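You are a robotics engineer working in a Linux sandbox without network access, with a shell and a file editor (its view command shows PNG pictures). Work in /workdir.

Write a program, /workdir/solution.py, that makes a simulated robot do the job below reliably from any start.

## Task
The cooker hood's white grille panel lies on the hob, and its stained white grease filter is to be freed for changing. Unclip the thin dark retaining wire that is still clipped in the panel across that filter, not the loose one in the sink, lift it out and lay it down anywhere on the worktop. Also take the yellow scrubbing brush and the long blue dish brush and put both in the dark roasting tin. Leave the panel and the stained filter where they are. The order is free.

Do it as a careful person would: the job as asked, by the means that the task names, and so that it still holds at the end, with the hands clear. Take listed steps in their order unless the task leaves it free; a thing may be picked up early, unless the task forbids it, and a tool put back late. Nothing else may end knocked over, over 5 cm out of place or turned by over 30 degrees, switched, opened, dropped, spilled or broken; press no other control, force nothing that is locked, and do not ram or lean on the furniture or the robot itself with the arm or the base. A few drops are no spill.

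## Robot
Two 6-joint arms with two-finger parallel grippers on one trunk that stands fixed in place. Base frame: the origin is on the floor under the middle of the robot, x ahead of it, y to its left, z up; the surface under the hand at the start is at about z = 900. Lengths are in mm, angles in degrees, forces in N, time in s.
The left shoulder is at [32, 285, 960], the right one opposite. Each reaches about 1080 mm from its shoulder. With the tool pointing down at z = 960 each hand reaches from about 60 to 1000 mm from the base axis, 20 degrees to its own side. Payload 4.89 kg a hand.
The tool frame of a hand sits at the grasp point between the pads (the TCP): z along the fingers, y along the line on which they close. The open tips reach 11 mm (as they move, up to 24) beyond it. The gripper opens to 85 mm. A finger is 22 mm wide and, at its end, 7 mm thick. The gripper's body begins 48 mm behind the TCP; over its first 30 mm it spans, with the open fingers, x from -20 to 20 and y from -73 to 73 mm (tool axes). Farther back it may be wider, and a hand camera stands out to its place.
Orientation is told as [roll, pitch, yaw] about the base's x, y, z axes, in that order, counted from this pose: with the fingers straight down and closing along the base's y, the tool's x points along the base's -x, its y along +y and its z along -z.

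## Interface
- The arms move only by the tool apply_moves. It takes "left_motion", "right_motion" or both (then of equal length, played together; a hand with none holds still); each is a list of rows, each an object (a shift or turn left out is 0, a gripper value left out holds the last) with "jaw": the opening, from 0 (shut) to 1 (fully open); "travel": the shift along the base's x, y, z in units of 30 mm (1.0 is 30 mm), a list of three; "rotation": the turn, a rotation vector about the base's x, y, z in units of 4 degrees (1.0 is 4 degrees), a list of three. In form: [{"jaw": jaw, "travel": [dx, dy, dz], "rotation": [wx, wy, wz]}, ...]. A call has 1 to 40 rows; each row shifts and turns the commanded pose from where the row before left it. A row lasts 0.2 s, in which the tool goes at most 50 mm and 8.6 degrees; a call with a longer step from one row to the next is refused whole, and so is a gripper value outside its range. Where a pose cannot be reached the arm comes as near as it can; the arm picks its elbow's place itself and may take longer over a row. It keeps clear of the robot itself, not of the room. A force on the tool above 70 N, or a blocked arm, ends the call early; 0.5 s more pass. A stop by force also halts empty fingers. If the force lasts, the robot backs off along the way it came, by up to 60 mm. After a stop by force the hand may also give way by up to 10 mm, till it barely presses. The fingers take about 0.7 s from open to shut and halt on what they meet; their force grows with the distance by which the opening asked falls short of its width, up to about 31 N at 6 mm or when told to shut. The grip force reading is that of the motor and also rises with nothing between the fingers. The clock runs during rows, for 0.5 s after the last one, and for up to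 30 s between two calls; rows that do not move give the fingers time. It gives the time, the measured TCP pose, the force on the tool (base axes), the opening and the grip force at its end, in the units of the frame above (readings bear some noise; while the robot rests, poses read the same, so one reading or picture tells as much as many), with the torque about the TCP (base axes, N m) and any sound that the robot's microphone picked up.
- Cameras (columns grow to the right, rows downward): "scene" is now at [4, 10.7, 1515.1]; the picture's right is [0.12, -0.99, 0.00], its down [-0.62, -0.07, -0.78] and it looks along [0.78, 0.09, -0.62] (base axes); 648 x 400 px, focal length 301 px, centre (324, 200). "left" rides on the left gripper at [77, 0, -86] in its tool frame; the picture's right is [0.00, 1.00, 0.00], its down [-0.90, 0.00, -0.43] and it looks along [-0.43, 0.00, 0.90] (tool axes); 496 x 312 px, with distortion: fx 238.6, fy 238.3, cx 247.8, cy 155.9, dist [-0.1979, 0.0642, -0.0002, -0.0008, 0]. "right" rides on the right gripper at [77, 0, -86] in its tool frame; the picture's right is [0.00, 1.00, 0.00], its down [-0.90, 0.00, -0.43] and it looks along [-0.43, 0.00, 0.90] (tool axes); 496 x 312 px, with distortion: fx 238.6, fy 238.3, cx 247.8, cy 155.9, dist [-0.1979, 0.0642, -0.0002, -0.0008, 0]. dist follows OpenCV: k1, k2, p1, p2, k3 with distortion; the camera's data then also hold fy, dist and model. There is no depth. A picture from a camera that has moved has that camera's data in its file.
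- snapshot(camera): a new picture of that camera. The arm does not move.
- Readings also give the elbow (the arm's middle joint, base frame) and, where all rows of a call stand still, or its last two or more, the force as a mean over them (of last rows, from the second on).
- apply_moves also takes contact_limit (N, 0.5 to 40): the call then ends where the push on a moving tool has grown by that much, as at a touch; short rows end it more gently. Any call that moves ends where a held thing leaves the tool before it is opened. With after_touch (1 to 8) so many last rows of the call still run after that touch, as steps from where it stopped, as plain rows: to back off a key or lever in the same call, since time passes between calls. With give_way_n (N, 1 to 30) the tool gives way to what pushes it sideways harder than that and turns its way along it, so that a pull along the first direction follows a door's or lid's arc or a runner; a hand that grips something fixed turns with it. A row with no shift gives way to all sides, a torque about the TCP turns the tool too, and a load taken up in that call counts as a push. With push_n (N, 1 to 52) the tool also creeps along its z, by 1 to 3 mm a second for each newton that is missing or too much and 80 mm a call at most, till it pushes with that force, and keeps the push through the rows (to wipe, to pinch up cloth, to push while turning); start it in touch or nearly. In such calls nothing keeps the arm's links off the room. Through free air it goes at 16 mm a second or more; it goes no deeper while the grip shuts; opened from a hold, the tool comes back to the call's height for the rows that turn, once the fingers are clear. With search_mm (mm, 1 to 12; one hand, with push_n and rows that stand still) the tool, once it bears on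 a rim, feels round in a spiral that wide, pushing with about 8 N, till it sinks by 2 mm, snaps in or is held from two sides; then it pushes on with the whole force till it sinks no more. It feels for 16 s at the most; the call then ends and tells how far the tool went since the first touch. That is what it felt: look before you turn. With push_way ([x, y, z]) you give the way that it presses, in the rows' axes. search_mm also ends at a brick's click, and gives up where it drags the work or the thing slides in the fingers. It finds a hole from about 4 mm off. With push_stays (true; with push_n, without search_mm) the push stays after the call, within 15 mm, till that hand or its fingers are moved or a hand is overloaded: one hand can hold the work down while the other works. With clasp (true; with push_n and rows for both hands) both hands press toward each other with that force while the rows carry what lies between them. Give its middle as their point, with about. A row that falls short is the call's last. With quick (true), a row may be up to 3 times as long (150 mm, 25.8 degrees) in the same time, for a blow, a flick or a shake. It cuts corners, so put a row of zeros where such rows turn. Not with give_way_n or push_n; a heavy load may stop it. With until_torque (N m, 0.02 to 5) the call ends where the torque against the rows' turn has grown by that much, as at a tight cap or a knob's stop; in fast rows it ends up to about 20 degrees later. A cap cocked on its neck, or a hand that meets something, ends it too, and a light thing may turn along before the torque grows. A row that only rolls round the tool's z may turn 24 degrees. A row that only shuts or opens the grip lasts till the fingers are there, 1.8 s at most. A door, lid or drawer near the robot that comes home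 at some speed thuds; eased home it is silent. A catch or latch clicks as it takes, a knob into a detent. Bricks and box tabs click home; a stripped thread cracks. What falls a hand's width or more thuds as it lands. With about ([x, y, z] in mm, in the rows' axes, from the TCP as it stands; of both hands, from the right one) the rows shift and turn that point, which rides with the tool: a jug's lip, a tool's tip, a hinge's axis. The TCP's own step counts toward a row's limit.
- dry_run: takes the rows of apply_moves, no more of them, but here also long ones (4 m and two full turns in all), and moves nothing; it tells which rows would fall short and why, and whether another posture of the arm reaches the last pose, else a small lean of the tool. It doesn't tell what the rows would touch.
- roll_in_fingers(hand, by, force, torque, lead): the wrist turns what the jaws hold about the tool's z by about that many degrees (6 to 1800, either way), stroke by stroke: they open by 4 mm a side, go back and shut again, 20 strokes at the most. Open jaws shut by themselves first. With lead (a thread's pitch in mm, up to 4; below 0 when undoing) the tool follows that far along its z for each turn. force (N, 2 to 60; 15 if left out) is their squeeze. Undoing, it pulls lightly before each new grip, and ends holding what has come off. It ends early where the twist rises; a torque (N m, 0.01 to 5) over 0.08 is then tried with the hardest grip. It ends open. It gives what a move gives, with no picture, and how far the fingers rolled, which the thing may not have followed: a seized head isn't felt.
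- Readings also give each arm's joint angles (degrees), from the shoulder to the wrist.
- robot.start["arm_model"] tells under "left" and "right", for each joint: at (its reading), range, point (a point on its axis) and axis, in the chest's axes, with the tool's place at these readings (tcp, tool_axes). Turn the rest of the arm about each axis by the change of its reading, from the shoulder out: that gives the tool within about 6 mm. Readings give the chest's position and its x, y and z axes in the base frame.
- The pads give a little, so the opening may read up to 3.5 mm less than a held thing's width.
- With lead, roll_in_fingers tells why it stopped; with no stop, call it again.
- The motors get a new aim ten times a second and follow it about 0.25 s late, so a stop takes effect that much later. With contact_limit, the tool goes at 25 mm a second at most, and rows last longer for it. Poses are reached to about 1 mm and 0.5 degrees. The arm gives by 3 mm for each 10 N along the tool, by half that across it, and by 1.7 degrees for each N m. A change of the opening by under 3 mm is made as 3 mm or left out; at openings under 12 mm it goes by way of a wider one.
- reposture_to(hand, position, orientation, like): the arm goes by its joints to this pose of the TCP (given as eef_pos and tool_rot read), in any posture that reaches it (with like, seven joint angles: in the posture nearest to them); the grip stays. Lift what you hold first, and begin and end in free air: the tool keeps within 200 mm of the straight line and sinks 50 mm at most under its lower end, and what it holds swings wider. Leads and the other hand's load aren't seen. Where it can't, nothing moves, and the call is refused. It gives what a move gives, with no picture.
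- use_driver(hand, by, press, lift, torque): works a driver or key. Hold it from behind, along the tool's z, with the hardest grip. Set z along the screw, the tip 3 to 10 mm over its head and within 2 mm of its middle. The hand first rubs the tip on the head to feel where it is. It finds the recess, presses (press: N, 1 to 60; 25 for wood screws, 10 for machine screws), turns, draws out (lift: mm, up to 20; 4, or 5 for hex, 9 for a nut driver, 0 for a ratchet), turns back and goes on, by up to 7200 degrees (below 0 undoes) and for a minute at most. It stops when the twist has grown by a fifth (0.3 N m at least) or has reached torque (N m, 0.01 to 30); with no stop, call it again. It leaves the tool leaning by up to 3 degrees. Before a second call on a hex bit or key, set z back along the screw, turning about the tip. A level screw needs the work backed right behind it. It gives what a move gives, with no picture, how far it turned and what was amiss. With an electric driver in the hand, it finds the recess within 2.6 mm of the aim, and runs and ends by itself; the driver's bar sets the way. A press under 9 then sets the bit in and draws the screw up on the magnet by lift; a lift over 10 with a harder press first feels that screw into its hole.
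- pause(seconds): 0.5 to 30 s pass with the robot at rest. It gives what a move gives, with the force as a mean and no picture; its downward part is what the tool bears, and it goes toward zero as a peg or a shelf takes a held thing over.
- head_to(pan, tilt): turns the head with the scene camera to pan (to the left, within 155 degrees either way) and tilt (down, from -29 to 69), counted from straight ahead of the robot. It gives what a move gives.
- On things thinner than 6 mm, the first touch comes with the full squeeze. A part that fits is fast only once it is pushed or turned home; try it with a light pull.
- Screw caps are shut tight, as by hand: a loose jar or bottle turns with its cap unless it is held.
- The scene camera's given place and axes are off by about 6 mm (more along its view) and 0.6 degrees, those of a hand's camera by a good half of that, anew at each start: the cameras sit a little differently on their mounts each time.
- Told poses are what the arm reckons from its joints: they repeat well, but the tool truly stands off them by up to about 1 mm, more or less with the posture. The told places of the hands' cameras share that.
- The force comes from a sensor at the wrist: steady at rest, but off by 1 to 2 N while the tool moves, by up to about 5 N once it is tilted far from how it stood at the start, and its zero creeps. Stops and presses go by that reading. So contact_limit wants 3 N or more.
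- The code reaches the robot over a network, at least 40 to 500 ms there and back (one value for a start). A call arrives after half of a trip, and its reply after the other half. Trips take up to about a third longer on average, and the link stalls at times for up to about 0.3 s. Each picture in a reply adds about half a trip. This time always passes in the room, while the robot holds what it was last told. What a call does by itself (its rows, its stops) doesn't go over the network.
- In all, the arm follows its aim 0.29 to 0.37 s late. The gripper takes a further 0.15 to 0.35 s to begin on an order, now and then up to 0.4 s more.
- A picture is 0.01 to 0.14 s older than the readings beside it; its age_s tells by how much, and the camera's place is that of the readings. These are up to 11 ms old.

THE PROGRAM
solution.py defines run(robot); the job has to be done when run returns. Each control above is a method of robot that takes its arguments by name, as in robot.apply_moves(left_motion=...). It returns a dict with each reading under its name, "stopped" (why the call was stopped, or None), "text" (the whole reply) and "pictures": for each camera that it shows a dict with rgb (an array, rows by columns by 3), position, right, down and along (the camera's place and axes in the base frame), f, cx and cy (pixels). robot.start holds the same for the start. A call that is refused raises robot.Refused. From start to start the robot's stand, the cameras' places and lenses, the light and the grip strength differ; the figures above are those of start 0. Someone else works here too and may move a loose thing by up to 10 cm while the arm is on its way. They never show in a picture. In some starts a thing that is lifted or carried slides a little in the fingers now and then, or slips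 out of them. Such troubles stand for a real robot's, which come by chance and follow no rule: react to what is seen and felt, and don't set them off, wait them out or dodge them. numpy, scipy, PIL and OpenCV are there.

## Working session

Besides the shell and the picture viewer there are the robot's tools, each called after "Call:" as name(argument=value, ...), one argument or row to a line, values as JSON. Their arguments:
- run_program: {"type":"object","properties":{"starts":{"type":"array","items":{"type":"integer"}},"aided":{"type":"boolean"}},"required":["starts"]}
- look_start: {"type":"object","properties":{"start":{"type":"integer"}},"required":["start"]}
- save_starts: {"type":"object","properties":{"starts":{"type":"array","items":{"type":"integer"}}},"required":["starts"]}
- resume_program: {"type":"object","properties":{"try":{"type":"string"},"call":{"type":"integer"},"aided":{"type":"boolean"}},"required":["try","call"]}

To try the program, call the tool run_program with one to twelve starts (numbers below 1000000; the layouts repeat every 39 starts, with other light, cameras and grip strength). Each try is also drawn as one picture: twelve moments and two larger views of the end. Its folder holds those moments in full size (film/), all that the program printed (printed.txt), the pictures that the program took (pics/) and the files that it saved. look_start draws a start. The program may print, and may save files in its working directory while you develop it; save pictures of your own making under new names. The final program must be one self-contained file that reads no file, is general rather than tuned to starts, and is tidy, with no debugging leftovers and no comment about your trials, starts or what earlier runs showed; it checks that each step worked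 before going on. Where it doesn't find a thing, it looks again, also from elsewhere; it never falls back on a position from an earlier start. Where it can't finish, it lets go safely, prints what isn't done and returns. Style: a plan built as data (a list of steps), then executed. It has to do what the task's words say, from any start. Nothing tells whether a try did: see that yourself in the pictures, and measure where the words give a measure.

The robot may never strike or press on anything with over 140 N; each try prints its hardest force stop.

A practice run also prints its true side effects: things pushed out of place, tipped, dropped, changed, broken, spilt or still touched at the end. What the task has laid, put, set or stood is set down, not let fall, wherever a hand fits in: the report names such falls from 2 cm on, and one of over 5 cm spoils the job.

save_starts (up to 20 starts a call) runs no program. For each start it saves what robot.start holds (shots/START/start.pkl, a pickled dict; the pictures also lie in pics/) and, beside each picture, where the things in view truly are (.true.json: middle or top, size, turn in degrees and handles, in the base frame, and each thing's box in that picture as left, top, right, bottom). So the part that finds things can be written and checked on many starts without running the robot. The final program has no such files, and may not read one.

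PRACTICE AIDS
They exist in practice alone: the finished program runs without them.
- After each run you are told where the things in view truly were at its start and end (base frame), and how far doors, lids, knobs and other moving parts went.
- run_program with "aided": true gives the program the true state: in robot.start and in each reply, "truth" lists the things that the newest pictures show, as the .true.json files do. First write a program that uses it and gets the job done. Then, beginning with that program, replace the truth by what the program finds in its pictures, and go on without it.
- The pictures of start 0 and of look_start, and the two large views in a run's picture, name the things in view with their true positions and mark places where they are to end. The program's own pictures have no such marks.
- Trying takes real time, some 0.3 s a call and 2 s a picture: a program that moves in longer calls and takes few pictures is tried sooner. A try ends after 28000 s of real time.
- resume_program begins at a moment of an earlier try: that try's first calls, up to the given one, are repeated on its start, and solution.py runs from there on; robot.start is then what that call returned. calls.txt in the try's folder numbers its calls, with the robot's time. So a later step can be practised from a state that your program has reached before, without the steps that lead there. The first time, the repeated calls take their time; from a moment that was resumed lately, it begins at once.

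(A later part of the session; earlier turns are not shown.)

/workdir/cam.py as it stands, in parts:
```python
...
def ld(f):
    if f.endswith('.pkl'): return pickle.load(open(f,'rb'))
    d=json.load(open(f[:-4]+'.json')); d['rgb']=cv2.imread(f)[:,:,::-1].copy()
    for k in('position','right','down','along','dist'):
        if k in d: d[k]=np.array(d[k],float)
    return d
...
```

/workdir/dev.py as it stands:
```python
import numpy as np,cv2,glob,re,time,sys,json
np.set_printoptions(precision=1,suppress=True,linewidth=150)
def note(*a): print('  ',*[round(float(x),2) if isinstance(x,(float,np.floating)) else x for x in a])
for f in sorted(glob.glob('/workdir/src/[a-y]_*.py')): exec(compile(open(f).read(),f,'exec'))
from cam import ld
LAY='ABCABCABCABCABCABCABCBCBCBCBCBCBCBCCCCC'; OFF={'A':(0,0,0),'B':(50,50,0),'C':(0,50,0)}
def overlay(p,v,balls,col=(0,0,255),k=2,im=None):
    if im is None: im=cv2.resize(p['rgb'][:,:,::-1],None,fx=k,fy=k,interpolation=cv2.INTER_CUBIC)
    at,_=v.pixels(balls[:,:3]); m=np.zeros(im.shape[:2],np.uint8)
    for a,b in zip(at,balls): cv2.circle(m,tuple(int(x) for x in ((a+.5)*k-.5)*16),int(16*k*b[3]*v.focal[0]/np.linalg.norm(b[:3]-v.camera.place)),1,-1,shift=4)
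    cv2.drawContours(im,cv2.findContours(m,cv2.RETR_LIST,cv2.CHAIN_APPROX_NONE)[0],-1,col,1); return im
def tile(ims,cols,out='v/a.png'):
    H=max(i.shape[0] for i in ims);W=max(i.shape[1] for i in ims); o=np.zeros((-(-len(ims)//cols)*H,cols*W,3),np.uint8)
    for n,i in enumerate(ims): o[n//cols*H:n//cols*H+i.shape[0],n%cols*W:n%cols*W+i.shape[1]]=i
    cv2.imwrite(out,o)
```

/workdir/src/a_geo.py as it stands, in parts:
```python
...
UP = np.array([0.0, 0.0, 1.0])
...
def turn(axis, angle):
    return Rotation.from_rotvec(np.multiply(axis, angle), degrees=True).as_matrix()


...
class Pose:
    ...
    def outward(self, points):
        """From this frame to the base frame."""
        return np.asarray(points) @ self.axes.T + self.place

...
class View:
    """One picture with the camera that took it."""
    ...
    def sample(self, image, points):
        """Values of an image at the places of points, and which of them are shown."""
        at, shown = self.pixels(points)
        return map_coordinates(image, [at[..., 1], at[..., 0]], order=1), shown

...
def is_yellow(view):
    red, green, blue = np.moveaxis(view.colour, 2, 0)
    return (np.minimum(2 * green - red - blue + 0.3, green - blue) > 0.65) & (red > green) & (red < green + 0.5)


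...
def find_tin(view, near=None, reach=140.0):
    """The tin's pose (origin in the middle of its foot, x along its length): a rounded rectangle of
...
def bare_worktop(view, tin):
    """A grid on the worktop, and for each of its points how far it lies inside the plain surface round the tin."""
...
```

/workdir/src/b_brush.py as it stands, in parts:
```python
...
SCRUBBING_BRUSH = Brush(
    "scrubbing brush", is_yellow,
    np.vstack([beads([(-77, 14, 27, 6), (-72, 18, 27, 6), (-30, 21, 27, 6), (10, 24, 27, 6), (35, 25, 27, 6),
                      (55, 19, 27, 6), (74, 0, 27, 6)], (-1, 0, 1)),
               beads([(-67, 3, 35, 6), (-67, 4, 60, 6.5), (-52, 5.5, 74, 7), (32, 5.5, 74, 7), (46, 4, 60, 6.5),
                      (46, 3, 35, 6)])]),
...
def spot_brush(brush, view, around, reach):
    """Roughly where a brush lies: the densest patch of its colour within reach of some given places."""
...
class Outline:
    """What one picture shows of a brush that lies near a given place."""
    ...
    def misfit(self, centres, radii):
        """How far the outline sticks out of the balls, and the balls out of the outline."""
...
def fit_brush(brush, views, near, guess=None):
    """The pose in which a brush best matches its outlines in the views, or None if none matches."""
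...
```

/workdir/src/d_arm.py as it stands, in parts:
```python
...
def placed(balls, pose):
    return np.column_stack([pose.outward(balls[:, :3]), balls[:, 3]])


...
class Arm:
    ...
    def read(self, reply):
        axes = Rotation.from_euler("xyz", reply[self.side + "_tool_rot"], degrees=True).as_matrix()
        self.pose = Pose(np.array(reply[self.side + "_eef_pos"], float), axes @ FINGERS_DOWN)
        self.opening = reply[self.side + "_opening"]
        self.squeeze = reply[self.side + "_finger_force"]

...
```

View /workdir/v/a.png

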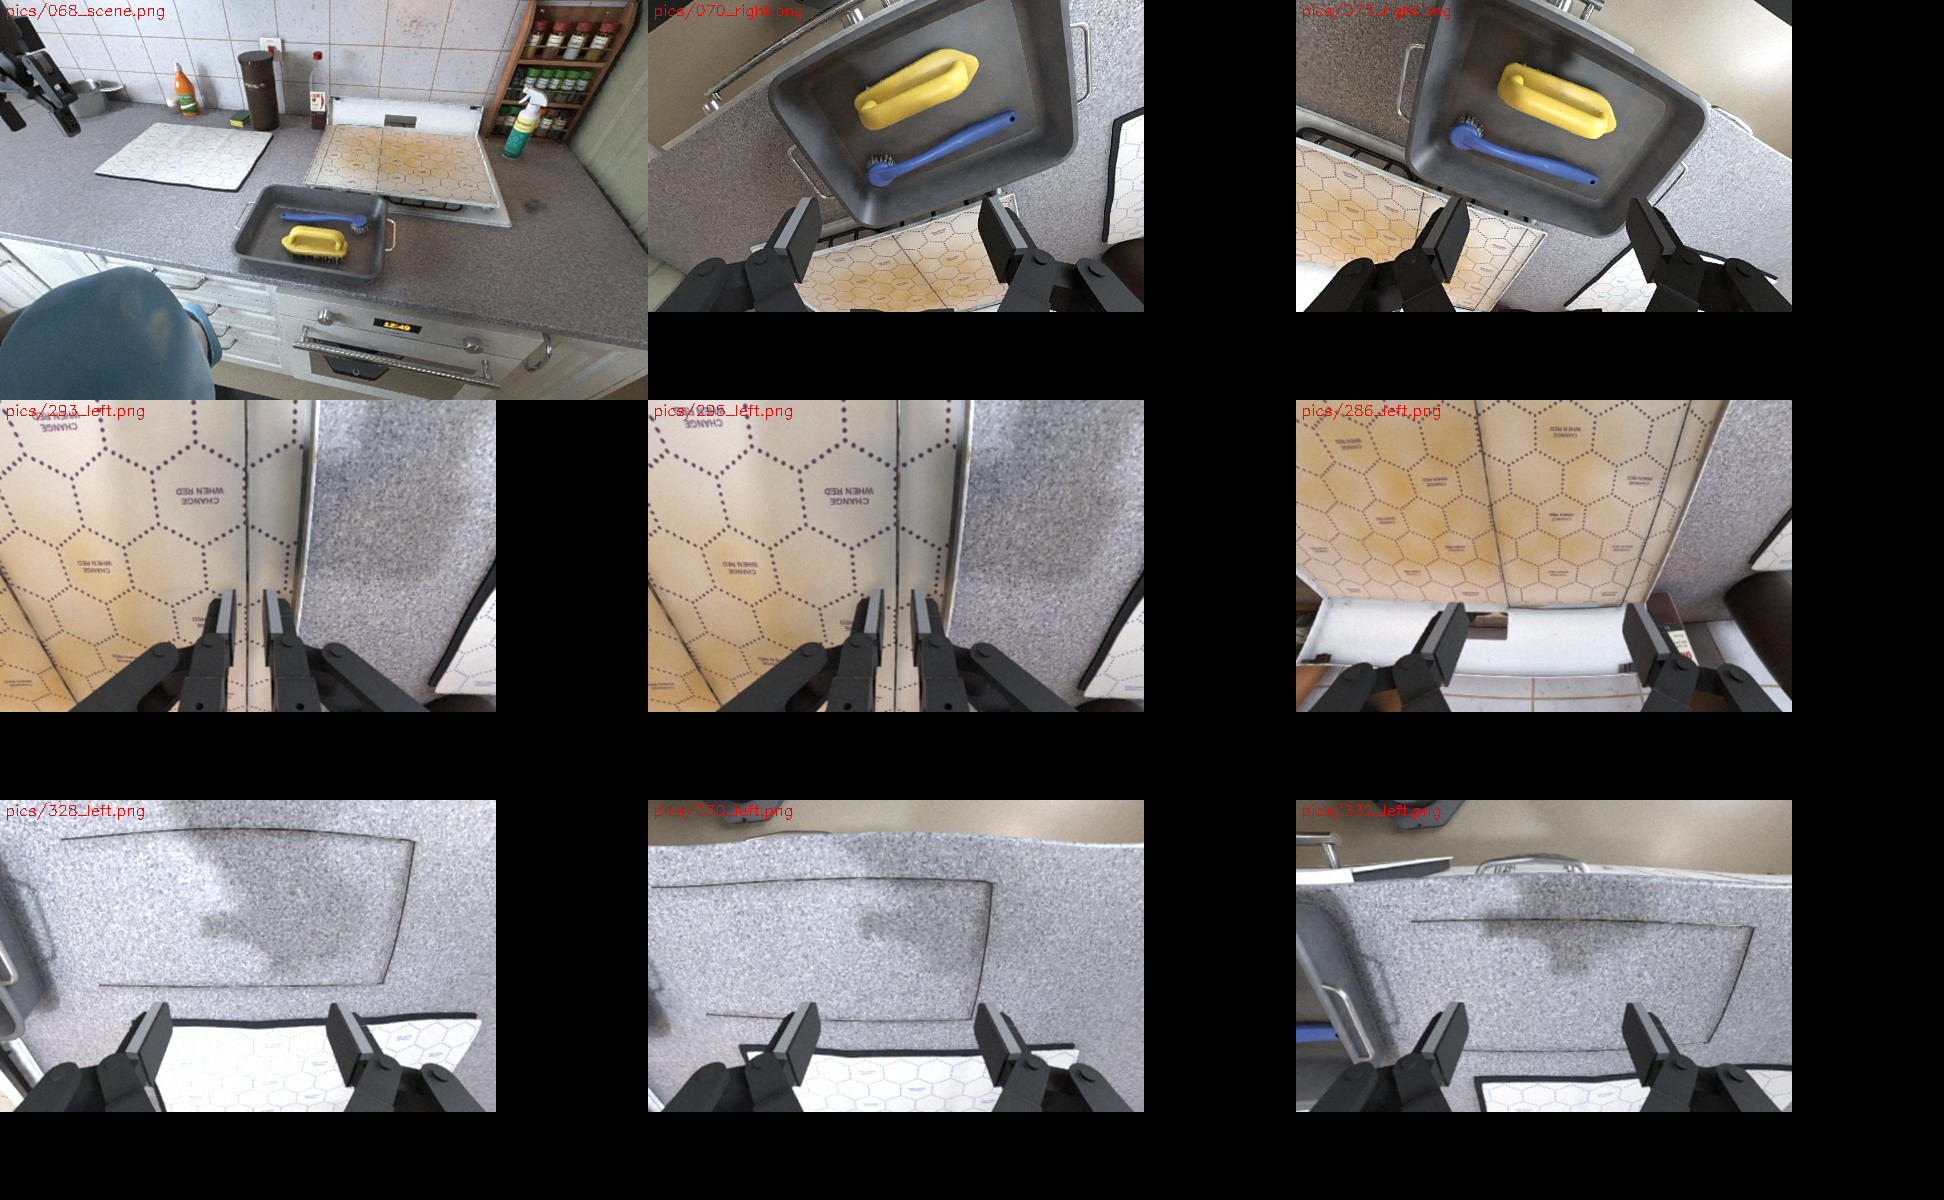

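```bash
cd /workdir; cat > t_f.py <<'E'
exec(open('dev.py').read())
d='runs/013_start0/pics/'
ps=[ld(d+f) for f in ('070_right.png','073_right.png')]
vs=[View(p,85) for p in ps]
near=spot_brush(SCRUBBING_BRUSH,View(ld(d+'068_scene.png')),[np.array([505,150,900.])],480); print(near)
br=SCRUBBING_BRUSH
true=Pose(np.array([463,143,904.]),turn(UP,91))
a=fit_brush(br,vs,near); b=fit_brush(br,vs,near,true)
ims=[]
for p,v in zip(ps,vs):
    o=Outline(br,v,near); print([np.minimum(o.misfit(true.outward(br.body[:,:3]),br.body[:,3]),10).mean()])
    im=overlay(p,v,placed(br.body,b or true),k=2); ims.append(im)
    ims.append(cv2.resize(np.dstack([is_yellow(v)*255]*3).astype(np.uint8),None,fx=2,fy=2,interpolation=0))
tile(ims,2)
E
python3 t_f.py
```

```text
[452.9 125.4 960. ]
   fit scrubbing brush 1.96 [457.8 123.3 948.3] [ 23.1  31.4 -80.2] 876.95
   fit scrubbing brush 2.17 [462.2 132.1 948.1] [ -3.1 -27.2  99.3] 879.62
[np.float64(2.2701003395524104)]
[np.float64(2.4498788044192823)]
```

View /workdir/v/a.png

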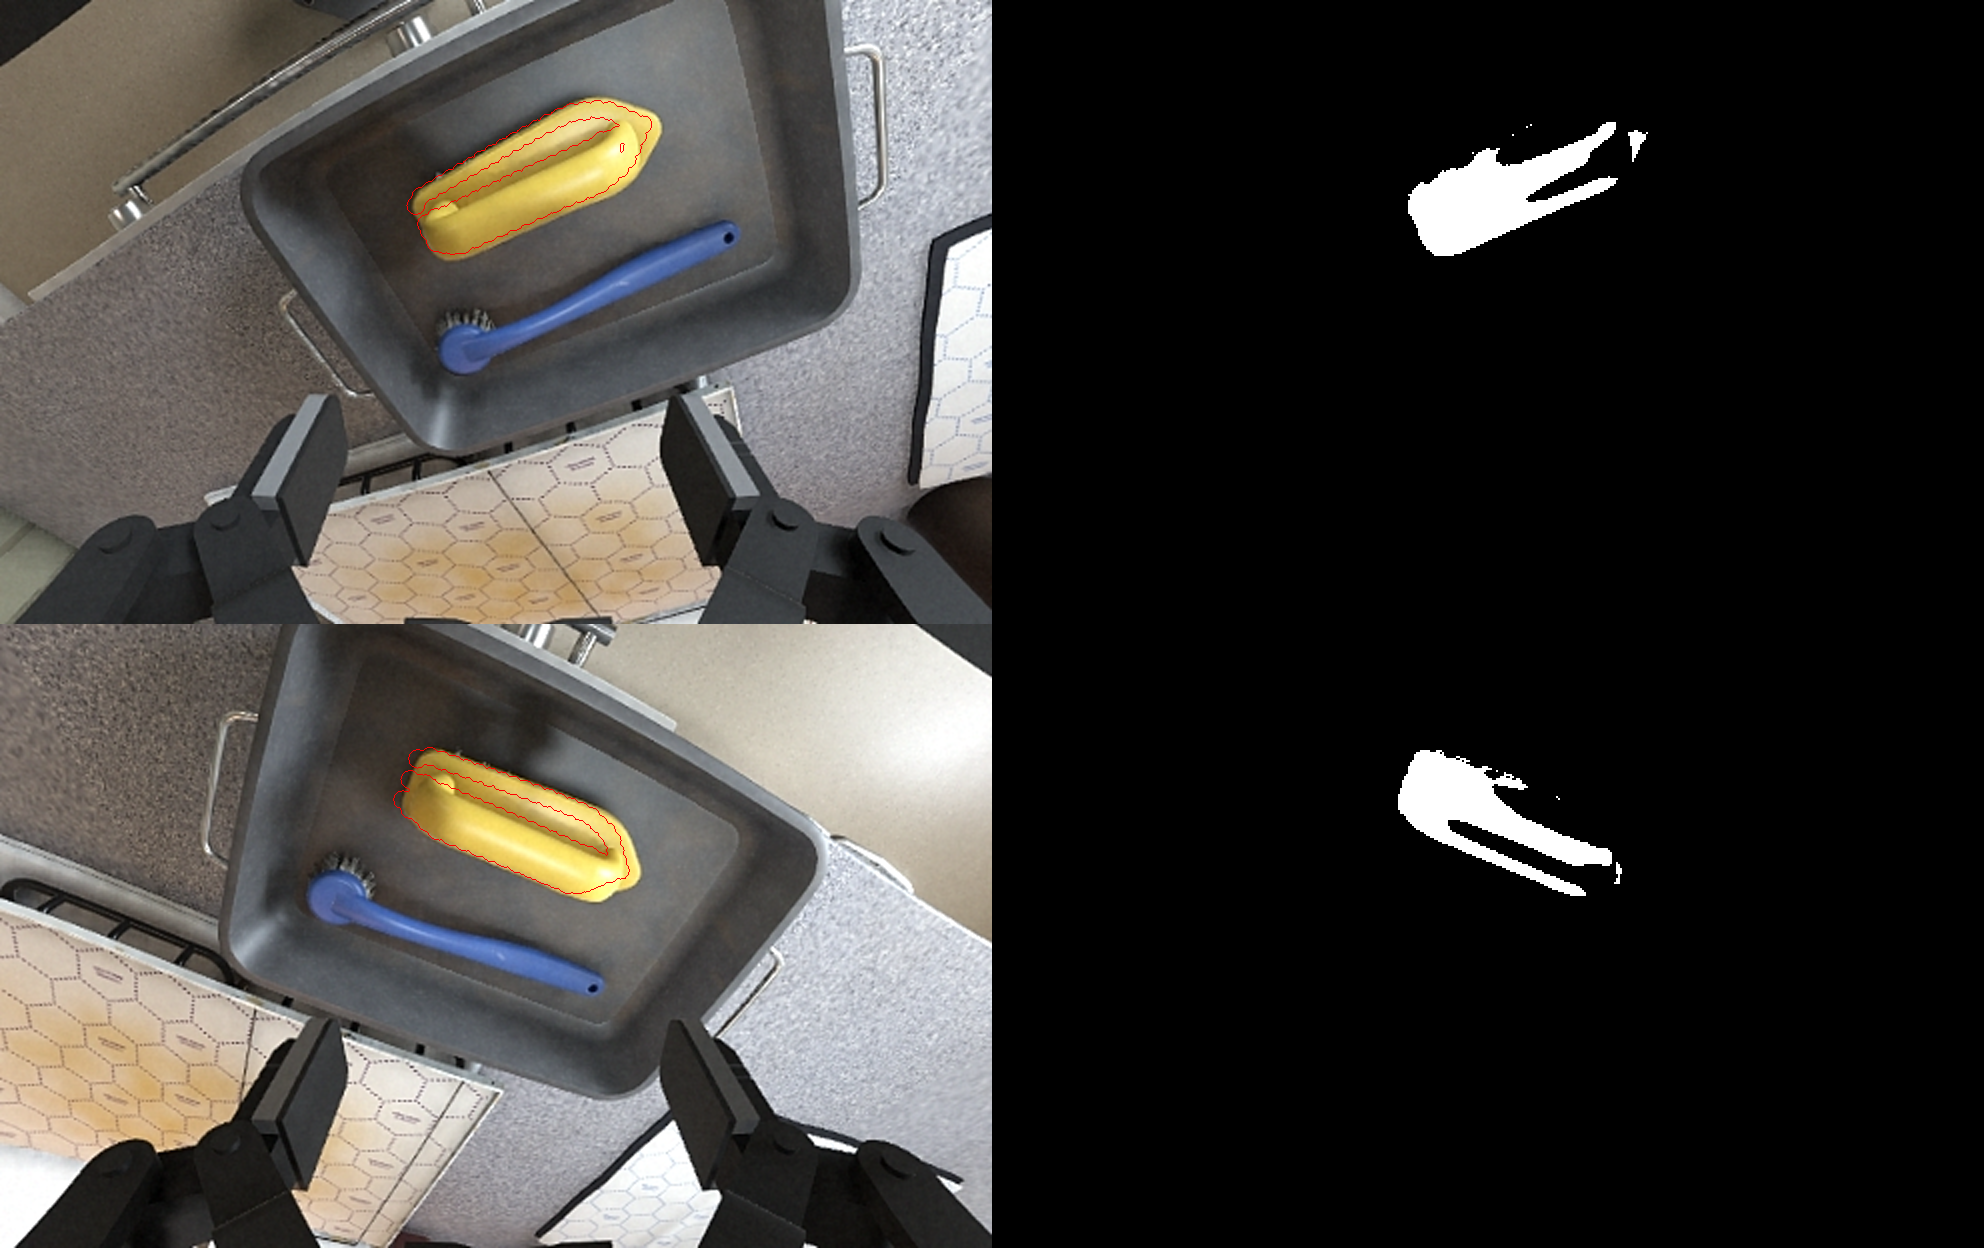

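```bash
cd /workdir; cat > t_y.py <<'E'
exec(open('dev.py').read())
fs=['runs/013_start0/pics/'+f for f in ('070_right.png','046_right.png','051_right.png','014_right.png')]
for s in (2,4,6,8,9,3):
    g=sorted(glob.glob(f'runs/012_start{s}/pics/*_right.png')); fs+= [g[-4],g[-1]]
ims=[]
for f in fs:
    p=ld(f); v=View(p,85); r,g,b=np.moveaxis(v.colour,2,0)
    y=np.minimum(2*g-r-b+.3,g-b); y2=2*g-r-b
    a=cv2.applyColorMap((np.clip(y2,0,1)*255).astype(np.uint8),cv2.COLORMAP_TURBO)
    ims.append(cv2.resize(np.hstack([p['rgb'][:,:,::-1],a]),None,fx=.5,fy=.5,interpolation=cv2.INTER_AREA))
tile(ims,4)
E
python3 t_y.py
```

```text
(no output)
```

View /workdir/v/a.png

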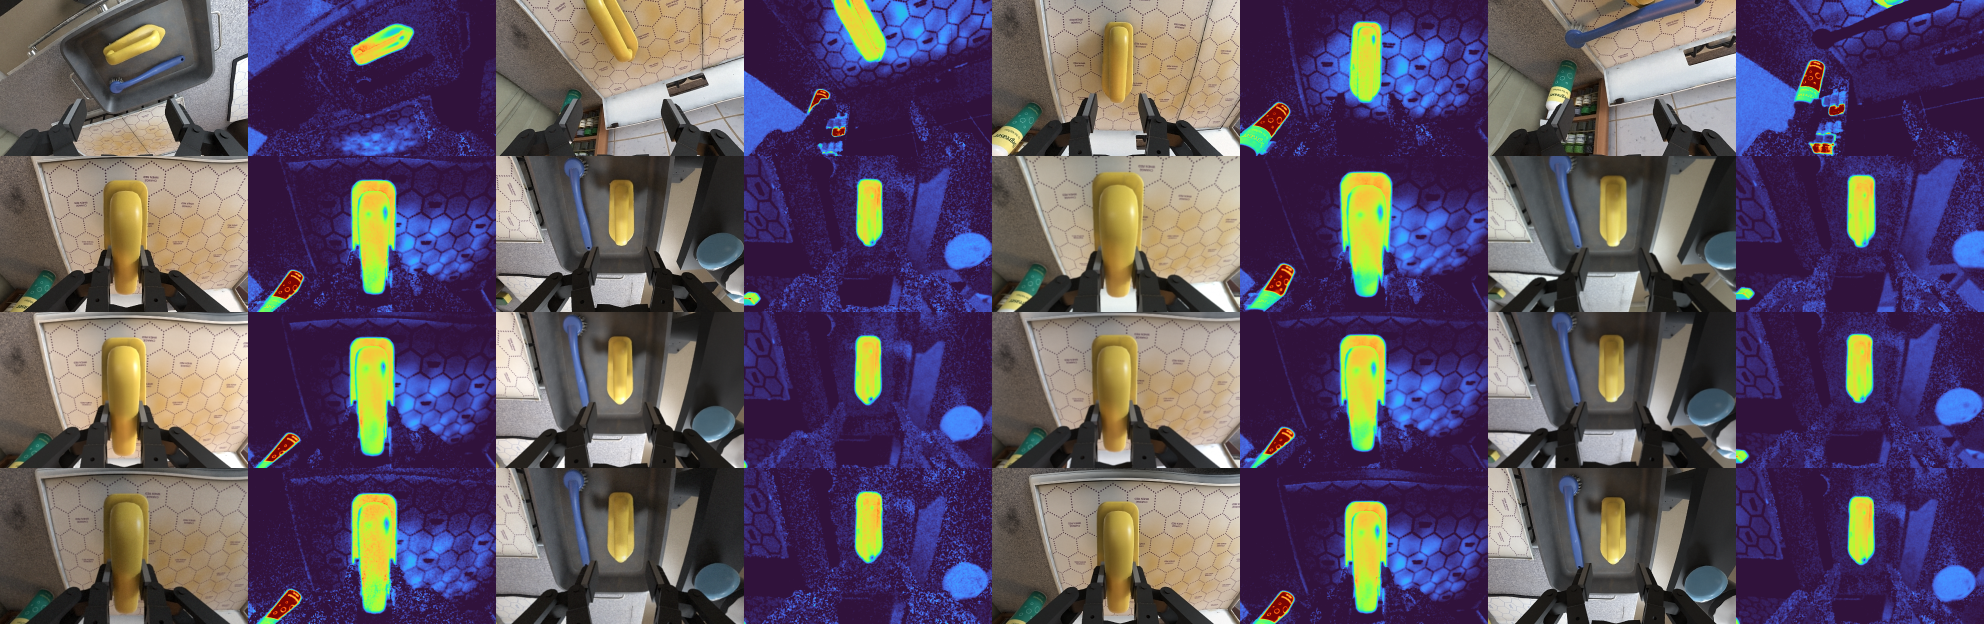

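```bash
cd /workdir; python3 - <<'E'
import json,glob
seen={}
for s in (0,3,6,9,12):
  for f in glob.glob(f'shots/{s}/pics/*.true.json'):
    d=json.load(open(f)); T=d['things'] if isinstance(d,dict) else d
    for t in T: seen.setdefault(t['name'],t)
for k,t in seen.items(): print(k,t.get('centre'),t.get('size'),t.get('yaw'),t.get('foot_top_z'))
E
cat > t_wt.py <<'E'
exec(open('dev.py').read())
ims=[]
for f in ('runs/013_start0/pics/284_scene.png','runs/013_start0/pics/326_scene.png'):
    p=ld(f); v=View(p); tin=find_tin(v); grid,room=bare_worktop(v,tin)
    im=np.dstack([v.sample(p['rgb'][...,c].astype(np.float32),grid)[0] for c in (2,1,0)]).astype(np.uint8)
    im[...,1]=np.where(room>0,np.clip(im[...,1]+40.,0,255),im[...,1])
    ims.append(cv2.resize(im[::-1,::-1],None,fx=3,fy=3))
tile(ims,1)
E
ls runs/013_start0/pics/*scene.png | tail -4; python3 t_wt.py
```

```text
hood grille panel [882.0, -50.0, 998.0] [545.0, 424.0, 106.0] -90.0 [945.0, 1051.0]
scrubbing brush [837.0, -170.0, 991.0] [163.0, 63.0, 84.0] 0.0 [949.0, 1033.0]
roasting tin [505.0, 150.0, 932.0] [400.0, 270.0, 65.0] -90.0 [900.0, 965.0]
dish brush [917.0, -217.0, 990.0] [250.0, 50.0, 39.0] -92.0 [948.0, 1032.0]
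oven mode dial [347.0, 92.0, 806.0] None None None
retaining wire [861.0, 97.0, 954.0] [182.0, 378.0, 8.0] -90.0 [950.0, 958.0]
front left knob [715.0, -312.0, 920.0] None None None
oven temperature dial [347.0, -248.0, 806.0] None None None
runs/013_start0/pics/278_scene.png
runs/013_start0/pics/284_scene.png
runs/013_start0/pics/303_scene.png
runs/013_start0/pics/326_scene.png
   tin score 0.7 [509. 146. 900.]
   tin score 0.71 [503. 149. 900.]
```

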